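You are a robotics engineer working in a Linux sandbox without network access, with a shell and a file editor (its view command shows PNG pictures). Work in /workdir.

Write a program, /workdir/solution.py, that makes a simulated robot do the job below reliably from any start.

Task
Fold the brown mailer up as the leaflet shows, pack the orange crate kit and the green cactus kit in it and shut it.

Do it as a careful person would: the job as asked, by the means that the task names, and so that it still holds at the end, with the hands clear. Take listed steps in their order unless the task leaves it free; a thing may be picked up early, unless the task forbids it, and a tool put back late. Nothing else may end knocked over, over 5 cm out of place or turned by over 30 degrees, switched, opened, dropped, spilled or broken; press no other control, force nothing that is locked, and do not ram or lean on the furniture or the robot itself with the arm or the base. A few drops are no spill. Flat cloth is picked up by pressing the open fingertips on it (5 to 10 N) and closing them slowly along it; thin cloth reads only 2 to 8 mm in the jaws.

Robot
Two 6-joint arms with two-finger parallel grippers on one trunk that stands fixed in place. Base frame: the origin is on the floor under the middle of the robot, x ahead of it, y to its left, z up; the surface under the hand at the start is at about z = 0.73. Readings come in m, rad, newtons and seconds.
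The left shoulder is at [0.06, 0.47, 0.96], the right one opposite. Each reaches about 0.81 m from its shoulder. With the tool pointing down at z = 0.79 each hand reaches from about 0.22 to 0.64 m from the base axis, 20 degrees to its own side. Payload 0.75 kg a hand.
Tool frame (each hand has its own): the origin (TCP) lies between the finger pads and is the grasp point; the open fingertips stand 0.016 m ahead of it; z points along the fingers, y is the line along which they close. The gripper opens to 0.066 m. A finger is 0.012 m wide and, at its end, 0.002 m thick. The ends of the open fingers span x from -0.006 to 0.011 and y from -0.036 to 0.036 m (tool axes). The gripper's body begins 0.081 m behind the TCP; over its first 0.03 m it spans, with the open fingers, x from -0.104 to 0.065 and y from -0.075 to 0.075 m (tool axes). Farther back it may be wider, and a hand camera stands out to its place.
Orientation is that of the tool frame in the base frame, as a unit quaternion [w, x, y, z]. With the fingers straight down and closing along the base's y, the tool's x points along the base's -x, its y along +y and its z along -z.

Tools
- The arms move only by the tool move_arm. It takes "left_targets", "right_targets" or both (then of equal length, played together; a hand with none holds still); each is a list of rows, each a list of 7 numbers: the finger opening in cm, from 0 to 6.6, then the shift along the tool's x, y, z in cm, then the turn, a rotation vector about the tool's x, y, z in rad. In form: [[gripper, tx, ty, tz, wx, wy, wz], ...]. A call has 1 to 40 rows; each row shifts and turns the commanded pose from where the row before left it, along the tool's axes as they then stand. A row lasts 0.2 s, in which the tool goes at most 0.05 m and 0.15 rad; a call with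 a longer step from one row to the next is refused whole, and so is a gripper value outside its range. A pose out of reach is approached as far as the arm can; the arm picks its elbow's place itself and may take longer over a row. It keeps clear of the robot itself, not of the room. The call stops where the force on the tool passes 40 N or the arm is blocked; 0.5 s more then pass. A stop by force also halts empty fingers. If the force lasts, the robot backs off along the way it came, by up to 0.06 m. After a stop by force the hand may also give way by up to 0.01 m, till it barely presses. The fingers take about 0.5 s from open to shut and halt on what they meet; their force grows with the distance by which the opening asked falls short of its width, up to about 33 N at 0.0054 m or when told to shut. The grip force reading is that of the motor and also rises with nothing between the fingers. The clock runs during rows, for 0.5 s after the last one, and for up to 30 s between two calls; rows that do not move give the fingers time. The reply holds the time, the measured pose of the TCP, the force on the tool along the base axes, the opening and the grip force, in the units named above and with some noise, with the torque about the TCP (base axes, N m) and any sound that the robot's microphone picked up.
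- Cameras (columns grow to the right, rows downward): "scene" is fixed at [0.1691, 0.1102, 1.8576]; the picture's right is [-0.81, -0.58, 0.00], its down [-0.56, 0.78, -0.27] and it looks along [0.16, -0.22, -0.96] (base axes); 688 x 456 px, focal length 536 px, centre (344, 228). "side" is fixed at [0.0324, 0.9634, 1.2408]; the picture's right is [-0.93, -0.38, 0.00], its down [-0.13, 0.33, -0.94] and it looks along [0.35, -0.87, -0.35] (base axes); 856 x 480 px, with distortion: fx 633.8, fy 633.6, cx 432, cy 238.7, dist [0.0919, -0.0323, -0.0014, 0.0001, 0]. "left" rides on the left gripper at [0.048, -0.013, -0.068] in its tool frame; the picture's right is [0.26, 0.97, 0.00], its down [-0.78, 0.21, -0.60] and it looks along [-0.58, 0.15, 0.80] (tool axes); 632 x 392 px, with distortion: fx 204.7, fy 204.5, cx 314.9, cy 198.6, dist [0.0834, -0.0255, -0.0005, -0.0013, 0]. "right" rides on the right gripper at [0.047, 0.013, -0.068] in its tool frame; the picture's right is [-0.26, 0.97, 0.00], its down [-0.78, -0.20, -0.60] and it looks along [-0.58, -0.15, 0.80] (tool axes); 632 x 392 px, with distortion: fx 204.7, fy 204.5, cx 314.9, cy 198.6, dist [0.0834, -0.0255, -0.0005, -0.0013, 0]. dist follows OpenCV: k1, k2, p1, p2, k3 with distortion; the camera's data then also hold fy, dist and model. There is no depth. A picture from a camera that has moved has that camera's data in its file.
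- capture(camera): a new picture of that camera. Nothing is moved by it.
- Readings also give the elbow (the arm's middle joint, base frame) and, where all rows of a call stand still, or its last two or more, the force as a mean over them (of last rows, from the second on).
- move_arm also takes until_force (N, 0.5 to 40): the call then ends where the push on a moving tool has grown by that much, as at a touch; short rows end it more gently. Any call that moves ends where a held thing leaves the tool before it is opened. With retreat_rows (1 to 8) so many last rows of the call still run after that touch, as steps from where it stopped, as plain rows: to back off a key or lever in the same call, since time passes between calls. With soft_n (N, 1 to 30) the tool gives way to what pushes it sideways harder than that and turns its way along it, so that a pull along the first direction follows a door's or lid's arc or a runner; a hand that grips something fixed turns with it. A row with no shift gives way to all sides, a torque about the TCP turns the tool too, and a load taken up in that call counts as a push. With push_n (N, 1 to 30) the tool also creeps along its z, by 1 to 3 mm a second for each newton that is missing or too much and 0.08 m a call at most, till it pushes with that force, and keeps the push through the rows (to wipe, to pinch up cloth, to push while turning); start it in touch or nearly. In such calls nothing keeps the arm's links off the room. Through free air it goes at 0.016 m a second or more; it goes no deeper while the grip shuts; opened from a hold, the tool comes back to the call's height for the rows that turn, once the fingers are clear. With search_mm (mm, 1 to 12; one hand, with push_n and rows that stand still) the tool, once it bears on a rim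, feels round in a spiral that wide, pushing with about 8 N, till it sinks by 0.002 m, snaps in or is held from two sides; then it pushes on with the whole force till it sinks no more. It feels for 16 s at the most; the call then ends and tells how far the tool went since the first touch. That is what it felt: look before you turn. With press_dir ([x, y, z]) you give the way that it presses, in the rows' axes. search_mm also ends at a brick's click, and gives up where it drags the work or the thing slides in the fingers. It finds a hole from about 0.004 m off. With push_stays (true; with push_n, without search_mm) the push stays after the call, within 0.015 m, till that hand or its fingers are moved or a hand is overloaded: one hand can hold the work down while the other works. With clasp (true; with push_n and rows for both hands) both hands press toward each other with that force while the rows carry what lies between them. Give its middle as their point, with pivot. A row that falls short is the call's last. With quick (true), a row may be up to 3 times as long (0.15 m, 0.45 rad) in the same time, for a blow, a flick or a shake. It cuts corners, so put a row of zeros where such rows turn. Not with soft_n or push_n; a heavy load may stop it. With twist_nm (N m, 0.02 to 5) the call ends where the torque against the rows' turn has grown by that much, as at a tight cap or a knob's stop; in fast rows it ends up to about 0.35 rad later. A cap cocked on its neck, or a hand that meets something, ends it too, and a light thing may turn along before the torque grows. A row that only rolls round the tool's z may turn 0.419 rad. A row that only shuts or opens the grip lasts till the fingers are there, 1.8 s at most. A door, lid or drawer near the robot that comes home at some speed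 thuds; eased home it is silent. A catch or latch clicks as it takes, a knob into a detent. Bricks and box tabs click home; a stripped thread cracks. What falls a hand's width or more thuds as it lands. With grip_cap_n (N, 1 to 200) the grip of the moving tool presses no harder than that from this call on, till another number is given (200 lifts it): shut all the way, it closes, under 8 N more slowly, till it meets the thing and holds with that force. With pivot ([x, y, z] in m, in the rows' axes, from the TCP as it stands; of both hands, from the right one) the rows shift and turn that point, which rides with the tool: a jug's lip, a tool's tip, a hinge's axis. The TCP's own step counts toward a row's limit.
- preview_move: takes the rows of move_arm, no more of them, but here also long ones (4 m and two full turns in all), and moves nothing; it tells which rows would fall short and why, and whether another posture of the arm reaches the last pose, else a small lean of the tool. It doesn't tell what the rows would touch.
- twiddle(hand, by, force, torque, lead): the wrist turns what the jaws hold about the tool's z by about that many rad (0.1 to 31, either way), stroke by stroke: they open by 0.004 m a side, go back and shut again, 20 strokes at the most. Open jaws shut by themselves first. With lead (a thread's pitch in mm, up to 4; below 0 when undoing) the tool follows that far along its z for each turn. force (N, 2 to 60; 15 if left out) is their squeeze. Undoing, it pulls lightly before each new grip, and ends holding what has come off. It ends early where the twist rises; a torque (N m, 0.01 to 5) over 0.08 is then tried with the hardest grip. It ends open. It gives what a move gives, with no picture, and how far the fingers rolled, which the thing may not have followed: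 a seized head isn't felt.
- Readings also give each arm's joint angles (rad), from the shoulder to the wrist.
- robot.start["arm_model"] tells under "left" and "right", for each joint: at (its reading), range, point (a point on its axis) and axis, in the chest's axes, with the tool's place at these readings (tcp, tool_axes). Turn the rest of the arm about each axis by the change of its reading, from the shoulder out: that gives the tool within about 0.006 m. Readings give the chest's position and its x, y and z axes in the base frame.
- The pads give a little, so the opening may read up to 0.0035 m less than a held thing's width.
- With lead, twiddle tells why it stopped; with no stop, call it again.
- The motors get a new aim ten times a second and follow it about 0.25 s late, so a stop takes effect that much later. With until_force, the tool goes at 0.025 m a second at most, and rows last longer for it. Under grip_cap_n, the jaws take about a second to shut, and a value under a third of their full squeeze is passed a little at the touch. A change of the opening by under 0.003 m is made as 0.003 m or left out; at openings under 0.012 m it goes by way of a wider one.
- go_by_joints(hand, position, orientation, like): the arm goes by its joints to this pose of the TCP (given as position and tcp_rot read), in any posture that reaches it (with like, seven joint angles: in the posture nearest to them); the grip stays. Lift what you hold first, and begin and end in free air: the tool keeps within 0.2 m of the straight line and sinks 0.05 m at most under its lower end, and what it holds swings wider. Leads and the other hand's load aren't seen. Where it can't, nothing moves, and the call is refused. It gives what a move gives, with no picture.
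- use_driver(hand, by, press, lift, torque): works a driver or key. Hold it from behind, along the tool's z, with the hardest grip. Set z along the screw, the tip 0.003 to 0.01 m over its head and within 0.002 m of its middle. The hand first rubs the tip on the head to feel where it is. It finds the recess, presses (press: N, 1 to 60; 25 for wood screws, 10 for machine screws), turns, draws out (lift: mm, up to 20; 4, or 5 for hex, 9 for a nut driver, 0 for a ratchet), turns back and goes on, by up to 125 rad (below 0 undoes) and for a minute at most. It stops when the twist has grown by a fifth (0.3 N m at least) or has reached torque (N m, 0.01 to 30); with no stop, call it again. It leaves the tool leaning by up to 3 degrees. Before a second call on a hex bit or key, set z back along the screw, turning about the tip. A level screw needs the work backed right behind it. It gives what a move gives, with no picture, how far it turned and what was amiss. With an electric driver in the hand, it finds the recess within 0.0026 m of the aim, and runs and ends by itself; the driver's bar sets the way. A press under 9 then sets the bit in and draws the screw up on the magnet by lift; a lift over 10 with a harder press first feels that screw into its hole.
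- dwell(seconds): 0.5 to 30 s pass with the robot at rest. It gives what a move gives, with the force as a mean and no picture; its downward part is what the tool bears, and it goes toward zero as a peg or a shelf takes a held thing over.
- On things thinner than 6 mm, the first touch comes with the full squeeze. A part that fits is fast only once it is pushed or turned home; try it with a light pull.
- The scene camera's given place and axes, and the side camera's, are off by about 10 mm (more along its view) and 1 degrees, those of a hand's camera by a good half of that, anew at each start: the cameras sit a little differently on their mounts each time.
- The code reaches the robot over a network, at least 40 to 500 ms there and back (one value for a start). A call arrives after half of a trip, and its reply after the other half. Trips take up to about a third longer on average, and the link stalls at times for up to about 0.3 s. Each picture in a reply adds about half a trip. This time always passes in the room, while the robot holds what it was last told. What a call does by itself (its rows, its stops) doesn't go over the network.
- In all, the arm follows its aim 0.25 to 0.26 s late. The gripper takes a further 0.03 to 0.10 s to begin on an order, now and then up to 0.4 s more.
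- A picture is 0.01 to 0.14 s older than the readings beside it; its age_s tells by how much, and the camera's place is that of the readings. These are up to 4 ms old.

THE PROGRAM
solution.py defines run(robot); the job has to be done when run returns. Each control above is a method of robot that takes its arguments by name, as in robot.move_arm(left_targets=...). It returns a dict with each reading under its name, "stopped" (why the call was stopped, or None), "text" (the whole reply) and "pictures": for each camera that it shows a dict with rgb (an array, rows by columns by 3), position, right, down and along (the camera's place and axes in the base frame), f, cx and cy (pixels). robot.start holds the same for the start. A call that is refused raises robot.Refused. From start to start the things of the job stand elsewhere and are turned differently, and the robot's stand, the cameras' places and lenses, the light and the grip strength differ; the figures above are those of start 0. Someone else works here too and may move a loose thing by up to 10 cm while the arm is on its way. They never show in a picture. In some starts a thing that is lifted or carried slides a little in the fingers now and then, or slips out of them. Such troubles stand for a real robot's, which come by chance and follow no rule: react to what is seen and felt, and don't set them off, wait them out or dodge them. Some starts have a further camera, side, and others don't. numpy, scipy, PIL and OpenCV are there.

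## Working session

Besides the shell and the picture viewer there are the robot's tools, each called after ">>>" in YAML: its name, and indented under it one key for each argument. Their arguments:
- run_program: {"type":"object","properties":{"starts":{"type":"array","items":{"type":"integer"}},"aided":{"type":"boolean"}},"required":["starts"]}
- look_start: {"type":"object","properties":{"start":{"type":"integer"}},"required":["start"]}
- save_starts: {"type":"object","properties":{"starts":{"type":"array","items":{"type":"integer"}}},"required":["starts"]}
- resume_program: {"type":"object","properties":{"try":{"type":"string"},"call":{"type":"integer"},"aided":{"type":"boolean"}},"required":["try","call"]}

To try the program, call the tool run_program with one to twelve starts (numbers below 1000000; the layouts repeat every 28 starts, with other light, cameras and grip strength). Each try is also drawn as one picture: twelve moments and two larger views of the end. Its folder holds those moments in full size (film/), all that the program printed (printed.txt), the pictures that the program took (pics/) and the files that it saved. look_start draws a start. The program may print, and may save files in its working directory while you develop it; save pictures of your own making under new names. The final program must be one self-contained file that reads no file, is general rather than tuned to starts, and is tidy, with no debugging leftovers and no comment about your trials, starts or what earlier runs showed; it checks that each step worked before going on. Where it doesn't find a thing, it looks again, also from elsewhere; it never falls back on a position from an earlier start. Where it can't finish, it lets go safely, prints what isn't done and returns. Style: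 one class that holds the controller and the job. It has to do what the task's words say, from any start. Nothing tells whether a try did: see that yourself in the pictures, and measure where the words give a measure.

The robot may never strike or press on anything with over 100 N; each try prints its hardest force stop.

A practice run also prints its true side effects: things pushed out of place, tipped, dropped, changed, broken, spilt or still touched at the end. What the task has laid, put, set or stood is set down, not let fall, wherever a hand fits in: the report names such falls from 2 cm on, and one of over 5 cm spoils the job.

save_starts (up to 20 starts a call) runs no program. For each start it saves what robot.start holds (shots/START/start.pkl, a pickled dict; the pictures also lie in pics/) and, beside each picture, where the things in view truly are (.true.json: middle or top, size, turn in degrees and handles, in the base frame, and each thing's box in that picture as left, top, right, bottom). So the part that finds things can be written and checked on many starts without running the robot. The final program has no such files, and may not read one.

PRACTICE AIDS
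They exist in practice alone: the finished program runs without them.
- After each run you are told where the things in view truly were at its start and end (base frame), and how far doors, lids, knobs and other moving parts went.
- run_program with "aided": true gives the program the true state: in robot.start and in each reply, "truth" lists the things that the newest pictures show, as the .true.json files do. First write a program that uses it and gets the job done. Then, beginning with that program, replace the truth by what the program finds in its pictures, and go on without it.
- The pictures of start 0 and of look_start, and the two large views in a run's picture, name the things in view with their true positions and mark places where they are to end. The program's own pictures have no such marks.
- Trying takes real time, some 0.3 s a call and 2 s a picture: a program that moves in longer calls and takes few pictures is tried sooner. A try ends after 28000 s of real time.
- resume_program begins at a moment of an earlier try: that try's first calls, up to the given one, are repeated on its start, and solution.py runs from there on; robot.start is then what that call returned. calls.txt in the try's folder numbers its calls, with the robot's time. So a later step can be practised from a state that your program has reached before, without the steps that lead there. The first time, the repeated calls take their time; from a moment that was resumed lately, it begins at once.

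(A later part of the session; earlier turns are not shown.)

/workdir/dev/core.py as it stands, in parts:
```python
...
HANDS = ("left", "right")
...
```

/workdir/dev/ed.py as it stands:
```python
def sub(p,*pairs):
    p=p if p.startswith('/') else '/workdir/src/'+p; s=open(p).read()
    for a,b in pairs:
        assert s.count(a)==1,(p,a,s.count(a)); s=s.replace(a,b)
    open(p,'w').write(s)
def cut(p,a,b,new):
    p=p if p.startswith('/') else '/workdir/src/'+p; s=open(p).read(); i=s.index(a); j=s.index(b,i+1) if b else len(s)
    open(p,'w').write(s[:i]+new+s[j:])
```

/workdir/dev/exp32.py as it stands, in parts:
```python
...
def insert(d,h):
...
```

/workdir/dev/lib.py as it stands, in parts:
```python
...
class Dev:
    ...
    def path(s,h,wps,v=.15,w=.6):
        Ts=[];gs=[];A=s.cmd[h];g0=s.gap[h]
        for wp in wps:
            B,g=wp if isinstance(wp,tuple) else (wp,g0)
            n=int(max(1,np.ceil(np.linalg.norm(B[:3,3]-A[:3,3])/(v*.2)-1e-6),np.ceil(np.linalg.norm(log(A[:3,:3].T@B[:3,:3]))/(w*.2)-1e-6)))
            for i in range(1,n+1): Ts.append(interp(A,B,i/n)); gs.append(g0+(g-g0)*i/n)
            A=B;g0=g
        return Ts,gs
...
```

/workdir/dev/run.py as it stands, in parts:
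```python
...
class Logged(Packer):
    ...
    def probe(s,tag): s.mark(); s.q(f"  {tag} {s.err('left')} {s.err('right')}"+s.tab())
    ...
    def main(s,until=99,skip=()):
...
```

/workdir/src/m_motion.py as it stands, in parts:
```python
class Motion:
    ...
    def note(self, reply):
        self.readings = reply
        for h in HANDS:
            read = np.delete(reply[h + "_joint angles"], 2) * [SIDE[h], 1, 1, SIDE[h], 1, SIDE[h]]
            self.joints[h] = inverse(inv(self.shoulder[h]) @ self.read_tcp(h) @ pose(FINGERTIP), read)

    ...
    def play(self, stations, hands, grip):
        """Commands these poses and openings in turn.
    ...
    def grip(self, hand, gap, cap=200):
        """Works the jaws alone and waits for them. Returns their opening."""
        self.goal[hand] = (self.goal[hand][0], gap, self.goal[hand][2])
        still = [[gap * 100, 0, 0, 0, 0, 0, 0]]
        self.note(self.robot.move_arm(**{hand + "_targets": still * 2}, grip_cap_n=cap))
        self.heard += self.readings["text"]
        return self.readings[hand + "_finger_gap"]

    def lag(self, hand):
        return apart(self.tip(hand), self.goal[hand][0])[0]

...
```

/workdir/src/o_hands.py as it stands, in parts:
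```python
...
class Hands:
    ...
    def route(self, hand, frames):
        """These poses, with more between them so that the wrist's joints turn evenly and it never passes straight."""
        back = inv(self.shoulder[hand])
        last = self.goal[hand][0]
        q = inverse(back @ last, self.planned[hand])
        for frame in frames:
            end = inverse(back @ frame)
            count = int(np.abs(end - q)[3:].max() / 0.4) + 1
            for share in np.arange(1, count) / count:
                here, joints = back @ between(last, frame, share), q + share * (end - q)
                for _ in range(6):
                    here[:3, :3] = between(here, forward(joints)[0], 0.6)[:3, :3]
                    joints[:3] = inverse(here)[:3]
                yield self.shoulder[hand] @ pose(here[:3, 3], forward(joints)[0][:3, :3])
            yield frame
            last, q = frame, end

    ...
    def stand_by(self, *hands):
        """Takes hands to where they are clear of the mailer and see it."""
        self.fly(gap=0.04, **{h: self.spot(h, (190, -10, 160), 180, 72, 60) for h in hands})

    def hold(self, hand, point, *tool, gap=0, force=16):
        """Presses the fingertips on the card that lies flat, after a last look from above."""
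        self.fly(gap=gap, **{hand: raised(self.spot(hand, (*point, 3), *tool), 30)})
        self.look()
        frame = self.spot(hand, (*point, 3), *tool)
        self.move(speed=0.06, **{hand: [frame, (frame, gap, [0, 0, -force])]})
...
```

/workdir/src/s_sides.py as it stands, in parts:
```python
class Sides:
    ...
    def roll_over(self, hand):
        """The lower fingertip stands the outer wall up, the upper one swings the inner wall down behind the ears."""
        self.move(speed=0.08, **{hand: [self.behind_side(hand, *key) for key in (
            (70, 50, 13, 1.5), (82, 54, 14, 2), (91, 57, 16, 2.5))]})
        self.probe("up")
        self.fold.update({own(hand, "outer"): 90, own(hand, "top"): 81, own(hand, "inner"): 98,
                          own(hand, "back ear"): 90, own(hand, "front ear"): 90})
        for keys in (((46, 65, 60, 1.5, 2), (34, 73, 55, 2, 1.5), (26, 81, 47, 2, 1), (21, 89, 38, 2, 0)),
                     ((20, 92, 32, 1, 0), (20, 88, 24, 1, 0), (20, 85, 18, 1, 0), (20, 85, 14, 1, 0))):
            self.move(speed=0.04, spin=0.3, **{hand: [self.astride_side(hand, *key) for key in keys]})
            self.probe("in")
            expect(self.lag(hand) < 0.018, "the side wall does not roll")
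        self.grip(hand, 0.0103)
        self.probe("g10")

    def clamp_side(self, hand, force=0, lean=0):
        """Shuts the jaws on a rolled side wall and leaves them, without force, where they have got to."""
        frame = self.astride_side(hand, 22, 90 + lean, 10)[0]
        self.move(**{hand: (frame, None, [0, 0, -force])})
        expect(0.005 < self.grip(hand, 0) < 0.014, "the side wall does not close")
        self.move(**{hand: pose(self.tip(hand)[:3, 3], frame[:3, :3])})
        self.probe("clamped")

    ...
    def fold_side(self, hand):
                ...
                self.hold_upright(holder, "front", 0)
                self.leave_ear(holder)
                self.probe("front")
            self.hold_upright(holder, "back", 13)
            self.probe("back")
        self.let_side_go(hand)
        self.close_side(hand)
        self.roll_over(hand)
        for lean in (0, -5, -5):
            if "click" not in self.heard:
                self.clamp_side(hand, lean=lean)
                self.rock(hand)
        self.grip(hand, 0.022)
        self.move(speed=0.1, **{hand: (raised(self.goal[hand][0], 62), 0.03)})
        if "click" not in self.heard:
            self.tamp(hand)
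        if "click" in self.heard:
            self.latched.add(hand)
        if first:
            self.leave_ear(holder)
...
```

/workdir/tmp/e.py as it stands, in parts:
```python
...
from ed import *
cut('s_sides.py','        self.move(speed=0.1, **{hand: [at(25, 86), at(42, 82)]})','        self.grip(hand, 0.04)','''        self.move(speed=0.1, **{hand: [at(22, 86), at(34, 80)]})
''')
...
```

View /workdir/tmp/a.png

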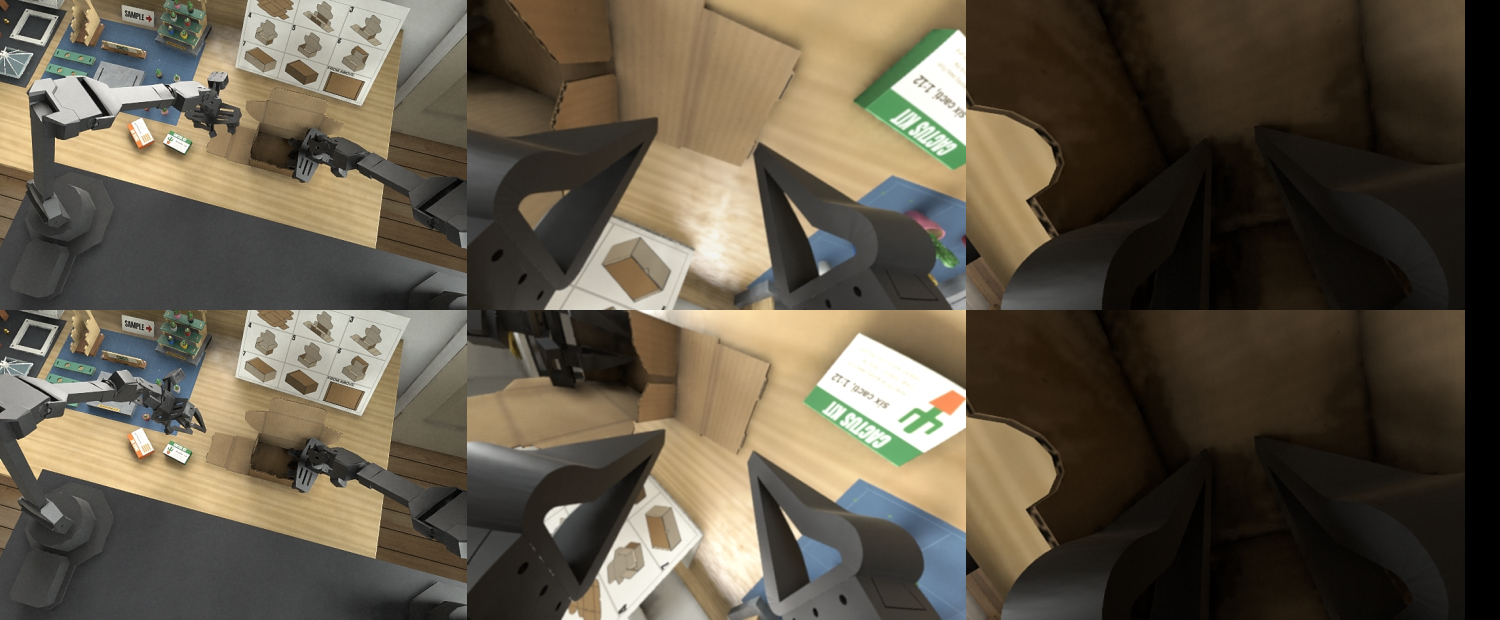

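```bash
cd /workdir; python3 - <<'E'
import sys; sys.path.insert(0,'dev')
from ed import *
cut('m_motion.py','''        still = [[gap * 100, 0, 0, 0, 0, 0, 0]]''','''        return self.readings[hand + "_finger_gap"]''','''        self.play([{h: (self.aim[h], self.goal[h][1]) for h in HANDS}] * 2, [hand], cap)
''')
sub('m_motion.py',('''    def lag(self, hand):''','''    def resync(self, hand):
        """In free air: makes sure that the robot's commanded pose is the one that is reckoned with here."""
        x, y, z, w = Rotation.from_matrix(self.aim[hand][:3, :3]).as_quat()
        try:
            self.note(self.robot.go_by_joints(hand=hand, position=self.aim[hand][:3, 3].tolist(), orientation=[w, x, y, z],
                                              like=list(self.readings[hand + "_joint angles"])))
        except self.robot.Refused:
            pass

    def lag(self, hand):'''))
sub('o_hands.py',('''180, 72, 60) for h in hands})
''','''180, 72, 60) for h in hands})
        for hand in hands:
            if self.lag(hand) > 0.007:
                self.probe("resync")
                self.resync(hand)
                self.probe("resynced")
'''))
sub('s_sides.py',("""        self.grip(hand, 0.0103)
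        self.probe("g10")
""",""),("""        for lean in (0, -5, -5):
            if "click" not in self.heard:
                self.clamp_side(hand, lean=lean)
""","""        for _ in range(6):
            if "click" not in self.heard:
                self.clamp_side(hand, lean=-5)
"""))
E
python3 dev/build.py; cat > solution.py <<'E'
import sys; sys.path.insert(0,'/workdir/dev')
from run import *
class X(Aided):
    def attempt(s,what,step,*a):
        if s.step==12: s.stand_by(*HANDS)
        if not step(*a): raise RuntimeError('check failed')
def run(robot):
    X(robot).main()
E
grep -n dwell runs/106_start133/calls.txt | tail -2; cat src/q_kits.py src/v_lid.py
```

```text
290:290 478.4 s dwell
398:398 651.5 s dwell
# A kit: its length, width and height (m), and its place across the box (mm).
KITS = {"orange": (0.085, 0.050, 0.017, 27), "green": (0.075, 0.045, 0.018, -29)}
PARKING = [(0.35, 0.29), (0.35, 0.41), (0.35, 0.47)]
RELAY = (0.36, 0.0)


def kit_grasp(tilt, roll=180):
    """The fingertips on a kit's long sides. A kit's frame lies under its middle, with y along it."""
    return pose(mm(0, -0.2 * tilt, 7), facing(90, 90 - tilt, roll))


class Kits:
    def grasps(self, hand, kit, tilts=(13, -13, 25, -25, 35, -35)):
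        """The ways in which a hand can take this kit, the least tilted first: the kit's frame and the grasp in it."""
        ways = [(kit @ pose(rotation=turn(2, half)), kit_grasp(tilt)) for tilt in tilts for half in (0, 180)]
        return [(k, g) for k, g in ways if self.at_ease(hand, k @ g) and self.at_ease(hand, raised(k @ g, 60))]

    def take(self, hand, name, kit, grasp):
        """Takes a kit from the table, after a last look from just above it."""
        self.fly(gap=OPEN, rest=1, **{hand: [raised(kit @ grasp, 110), raised(kit @ grasp, 45)]})
        seen = self.find_kit(name, hand, kit)
        expect(apart(seen, kit)[0] < 0.03 and apart(seen, kit)[1] < 0.4, f"the {name} kit has been moved")
        self.move(speed=0.08, rest=1, **{hand: [raised(seen @ grasp, 28), seen @ grasp]})
        self.grip(hand, 0, 14)
        expect(self.holds(hand, name), f"the jaws missed the {name} kit")
        self.move(speed=0.1, **{hand: raised(seen @ grasp, 25)})

    def holds(self, hand, name):
        return abs(self.readings[hand + "_finger_gap"] - KITS[name][1]) < 0.005

    def set_down(self, hand, name, frame):
        """Lowers a kit straight onto its place and opens the jaws a little."""
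        self.move(speed=0.08, rest=2, **{hand: raised(frame, -1)})
        expect(self.holds(hand, name), f"the {name} kit slipped out")
        self.grip(hand, KITS[name][1] + 0.007)

    def park(self, name):
        """Brings a kit to the left hand's side of the table, clear of the blank."""
        for _ in range(4):
            kit, other = self.locate_kit(name), self.kits.get(next(k for k in KITS if k != name))
            if kit[1, 3] > 0.26 and 0.3 < kit[0, 3] < 0.4 and self.grasps("left", kit, [13]):
                return True
            hand = next((h for h in HANDS if self.grasps(h, kit)), None)
            if hand is None:
                self.pull_near(name, kit)
                continue
            free = [p for p in PARKING if other is None or norm(other[:2, 3] - p) > 0.115]
            place = free[0] if hand == "left" else RELAY
            kit, grasp = self.grasps(hand, kit)[0]
            puts = [pose([*place, TABLE + 0.001], turn(2, yaw)) for yaw in (-90, -135, -45, 180, 0, 135, 45, 90)]
            put = next(p for p in puts if self.at_ease(hand, p @ grasp) and self.grasps("left", p, [13]))
            self.take(hand, name, kit, grasp)
            self.fly(**{hand: [raised(self.goal[hand][0], 10), raised(put @ grasp, 35)]})
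            self.set_down(hand, name, put @ grasp)
            self.lift(hand, by=90)
            self.kits[name] = put
            if hand == "right":
                self.step_aside(hand)
        return False

    def park_kits(self):
        self.step_aside(*HANDS)
        far = {name: norm((self.locate_kit(name) - self.shoulder["left"])[:2, 3]) for name in KITS}
        return all(self.park(name) for name in sorted(KITS, key=far.get))

    def pull_near(self, name, kit):
        """Draws a kit that is out of the jaws' reach nearer, under the fingertips."""
        hand = min(HANDS, key=lambda h: norm((kit - self.shoulder[h])[:2, 3]))
        way = (self.shoulder[hand] - kit)[:3, 3] * [1, 1, 0]
        heading = np.degrees(np.arctan2(-way[1], -way[0]))
        way = unit(way) * np.clip(norm(way) - 0.56, 0.04, 0.12)
        tops = [pose(kit[:3, 3] + [0, 0, KITS[name][2] + 0.003], facing(heading + aside, slope, 0))
                for slope in (72, 64, 56, 48) for aside in (0, 35 * SIDE[hand], -35 * SIDE[hand])]
        top = next((t for t in tops if all(self.at_ease(hand, f) for f in (t, shifted(t, way), raised(t, 90)))), None)
        expect(top is not None, f"the {name} kit is out of reach")
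        self.fly(gap=0.02, rest=1, **{hand: [raised(top, 90), raised(top, 40)]})
        top = shifted(top, (self.find_kit(name, hand, kit) - kit)[:3, 3])
        self.move(speed=0.06, **{hand: [top, (top, None, [0, 0, -7])]})
        self.slide(hand, way)
        self.lift(hand, by=90)

    def bring_box(self):
        """Pushes the finished tray by a side wall, should it no longer stand within both hands' easy reach."""
        way = PACKING_AT - self.state[PART["mailer"]][:2]
        if norm(way) > 0.025:
            hand = "right" if way[1] > 0 else "left"
            self.hold_rim(hand)
            self.drag(hand, PACKING_AT)
            self.leave_rim(hand)
            self.stand_by(hand)

    def pack(self, name):
        """Lays a kit on the floor of the box, lengthwise from front to back."""
        def put():
            return self.mailer() @ pose(mm(KITS[name][3], 5, 3)) @ grasp

        self.bring_box()
        expect(self.park(name), f"the {name} kit cannot be reached")
        ways = self.grasps("left", self.kits[name], [13])
        kit, grasp = min(ways, key=lambda way: apart(way[0], self.mailer())[1])
        self.take("left", name, kit, grasp)
        self.fly(rest=1, left=[self.beside("left", put(), 190, -15, 30), self.beside("left", put(), 190, -40, 88)])
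        expect(self.holds("left", name), f"the {name} kit slipped out")
        self.look()
        self.fly(left=self.beside("left", put(), 0, -22, 85))
        self.move(speed=0.08, left=put() @ pose(mm(0, 0, -55)))
        self.set_down("left", name, put())
        self.move(speed=0.1, left=[put() @ pose(mm(0, 0, -50)), self.beside("left", put(), 0, -35, 85)])
        self.fly(left=self.beside("left", put(), 170, -50, 110))
        self.stand_by("left")
        self.look()
        return self.packed(name)
class Lid:
    def hold_rim(self, hand):
        """Stands two fingertips on a finished side wall, in place of the other hand's."""
        if OTHER[hand] in self.on_rim:
            self.leave_rim(OTHER[hand])
            self.fly(**{OTHER[hand]: self.spot(OTHER[hand], (170, -40, 140), 180, 55, 120)})
        if hand in self.on_rim:
            return
        self.fly(gap=0.045, **{hand: [self.spot(hand, (170, -40, 140), 180, 55, 120),
                                      self.spot(hand, (111, -16, 102), 176, 50, 180)]})
        self.look()
        rim = self.spot(hand, (86, -16, 67), 176, 50, 180)
        self.move(speed=0.06, **{hand: [self.beside(hand, rim, 2, 0, 8), rim, (rim, None, [0, 0, -17])]})
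        self.on_rim.add(hand)

    def leave_rim(self, hand):
        rim = self.goal[hand][0]
        self.on_rim.discard(hand)
        self.move(speed=0.1, **{hand: [rim, self.beside(hand, rim, 45, -5, 40)]})

    def fold_wing(self, hand):
        """Folds a wing so far against the lid that it comes back square."""
        wing = own(hand, "wing")

        def at(x, ahead, gap):
            return self.nip(hand, "lid", (x, 186), 208, lift=ahead - gap / 2), gap / 1000

        self.hold_rim(OTHER[hand])
        if self.fold[wing] < 25:
            self.fly(gap=0.04, **{hand: self.spot(hand, (190, 20, 190), 180, 60, 20)})
            self.crease(hand, "wing", (113, 186), 245, 1, 85, 44)
        self.fly(gap=0.056, **{hand: at(150, 25, 56)[0]})
        self.look("lid", wing)
        expect(self.fold[wing] > 20, "the wing did not stay bent")
        ahead = 42 * np.sin(rad(min(self.fold[wing], 75))) - 6
        keys = [(100, max(ahead, 29), 56), (78, 40, 56), (58, 38, 56), (54, 36, 40), (44, 29, 32), (42, 18, 21)]
        self.move(speed=0.12, **{hand: [at(145, ahead, 56), at(125, ahead, 56)]})
        self.move(speed=0.06, rest=2, **{hand: [at(*key) for key in keys + [(42, 6, 8)]]})
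        self.move(speed=0.05, **{hand: [at(*key) for key in keys[:0:-1] + [(100, 42, 56), (140, 42, 56)]]})
        self.fold[wing] = 89
        self.stand_by(hand)
        self.look("lid", wing)
        return self.fold[wing] > 84

    def bend_tuck(self, hand):
        self.hold_rim(OTHER[hand])
        self.fly(gap=0.04, **{hand: self.spot(hand, (190, 20, 210), 180, 45, 90)})
        self.crease(hand, "tuck", (55, 258), 190, -1, 108, 58)
        self.stand_by(hand)
        self.look("lid", "tuck")
        return self.fold["tuck"] > 42

    def astride(self, hand, middle, lean, gap, force=(0, 0)):
        """A key frame with the jaws across the lid's hinge line; their middle and the force are given as (y, z)."""
        frame = self.spot(hand, (22, *middle), 90, 90 - lean, -90) @ pose(rotation=turn(1, -25))
        return frame, gap / 1000, self.toward(hand, [0, *force])

    def tuck_in(self, hand):
        """Cages the lid's front corner between the fingertips and swings it down until the tuck is behind the wall."""
        start = 180 - self.fold["back"] - self.fold["lid"]

        def lean(slope):
            return np.interp(slope, [16, 35, 50, 80, 98], [18, 24, 20, 5, -4])

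        def key(slope, along, ahead, gap, inward=0.0, forward=0.0):
            front = along * ray(180 - slope) + ahead * ray(270 - slope)
            force = forward * ray(270 - slope) - inward * unit(front)
            return self.astride(hand, HINGE + front + gap / 2 * ray(lean(slope)), lean(slope), gap, force)

        def caged(slope):
            ahead = 40 * np.cos(rad(90 - slope - lean(slope))) - 1.5
            radius = np.interp(slope, [14, 35], [103, 101])
            return key(slope, np.sqrt(radius ** 2 - ahead ** 2), ahead, 40, 2.5, np.interp(slope, [60, 80], [2.3, 1.3]))

        self.fly(gap=0.062, **{hand: [self.spot(hand, (160, 30, 240), 180, 50, 0), key(start, 162, 38, 62)[0]]})
        self.move(speed=0.06, **{hand: [key(start, 132, 41, 62), key(start, 112, 45, 62, 1.5),
                                        key(start, 94, 41, 62, 2.5), caged(start)]})
        self.fold["tuck"] = 118
        for slopes in np.array_split(np.linspace(start, 14, 10)[1:], 3):
            self.move(speed=0.06, **{hand: [caged(slope) for slope in slopes]})
            self.fold["lid"] = 90 - slopes[-1]
            expect(self.lag(hand) < 0.02, "the lid does not swing down")
        self.move(speed=0.05, **{hand: [self.on_lid(hand, 14, 10, 52, 2), self.on_lid(hand, 12, 6, 66, 2)]})

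    def on_lid(self, hand, slope, lean, gap, force):
        """A key frame with the rear fingertip on the lid."""
        rear = HINGE + 69 * ray(180 - slope) + 1.5 * ray(90 - slope)
        return self.astride(hand, rear - gap / 2 * ray(lean), lean, gap, (0, -force))

    def shut_lid(self, hand):
        holder = OTHER[hand]
        self.hold_rim(holder)
        self.tuck_in(hand)
        self.leave_rim(holder)
        self.move(speed=0.05, rest=2, **{hand: [self.on_lid(hand, 0, 3, 66, 4), self.on_lid(hand, 0, 3, 66, 10)]})
        self.lift(hand, by=80)
        self.stand_by(hand, holder)
        self.fold.update(lid=90, tuck=90)
        self.look("lid", "tuck")
        return self.fold["lid"] > 85
```

```bash
cd /workdir && cat solution.py && wc -l src/*.py && ls dev
```

```text
import sys; sys.path.insert(0,'/workdir/dev')
from run import *
class X(Aided):
    def attempt(s,what,step,*a):
        if s.step==12: s.stand_by(*HANDS)
        if not step(*a): raise RuntimeError('check failed')
def run(robot):
    X(robot).main()
  125 src/a_base.py
   99 src/b_mailer.py
  129 src/c_vision.py
   11 src/l_init.py
  136 src/m_motion.py
  109 src/n_seeing.py
  161 src/o_hands.py
   88 src/p_blank.py
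  112 src/q_kits.py
  186 src/r_walls.py
  212 src/s_sides.py
  100 src/v_lid.py
   39 src/x_job.py
 1507 total
D
DF
DR
DRY
K
L
LG
__pycache__
build.py
core.py
data.py
dbg.py
dry.py
ed.py
exp1.py
exp10.py
exp11.py
exp12.py
exp13.py
exp14.py
exp15.py
exp16.py
exp17.py
exp18.py
exp19.py
exp2.py
exp20.py
exp21.py
exp22.py
exp23.py
exp24.py
exp25.py
exp26.py
exp27.py
exp28.py
exp29.py
exp3.py
exp30.py
exp31.py
exp32.py
exp33.py
exp34.py
exp35.py
exp36.py
exp37.py
exp38.py
exp4.py
exp5.py
exp6.py
exp7.py
exp8.py
exp9.py
flat.py
geo.py
kin.py
lib.py
looks.py
mock.py
pics.py
run.py
show.py
tile.py
tips.py
```

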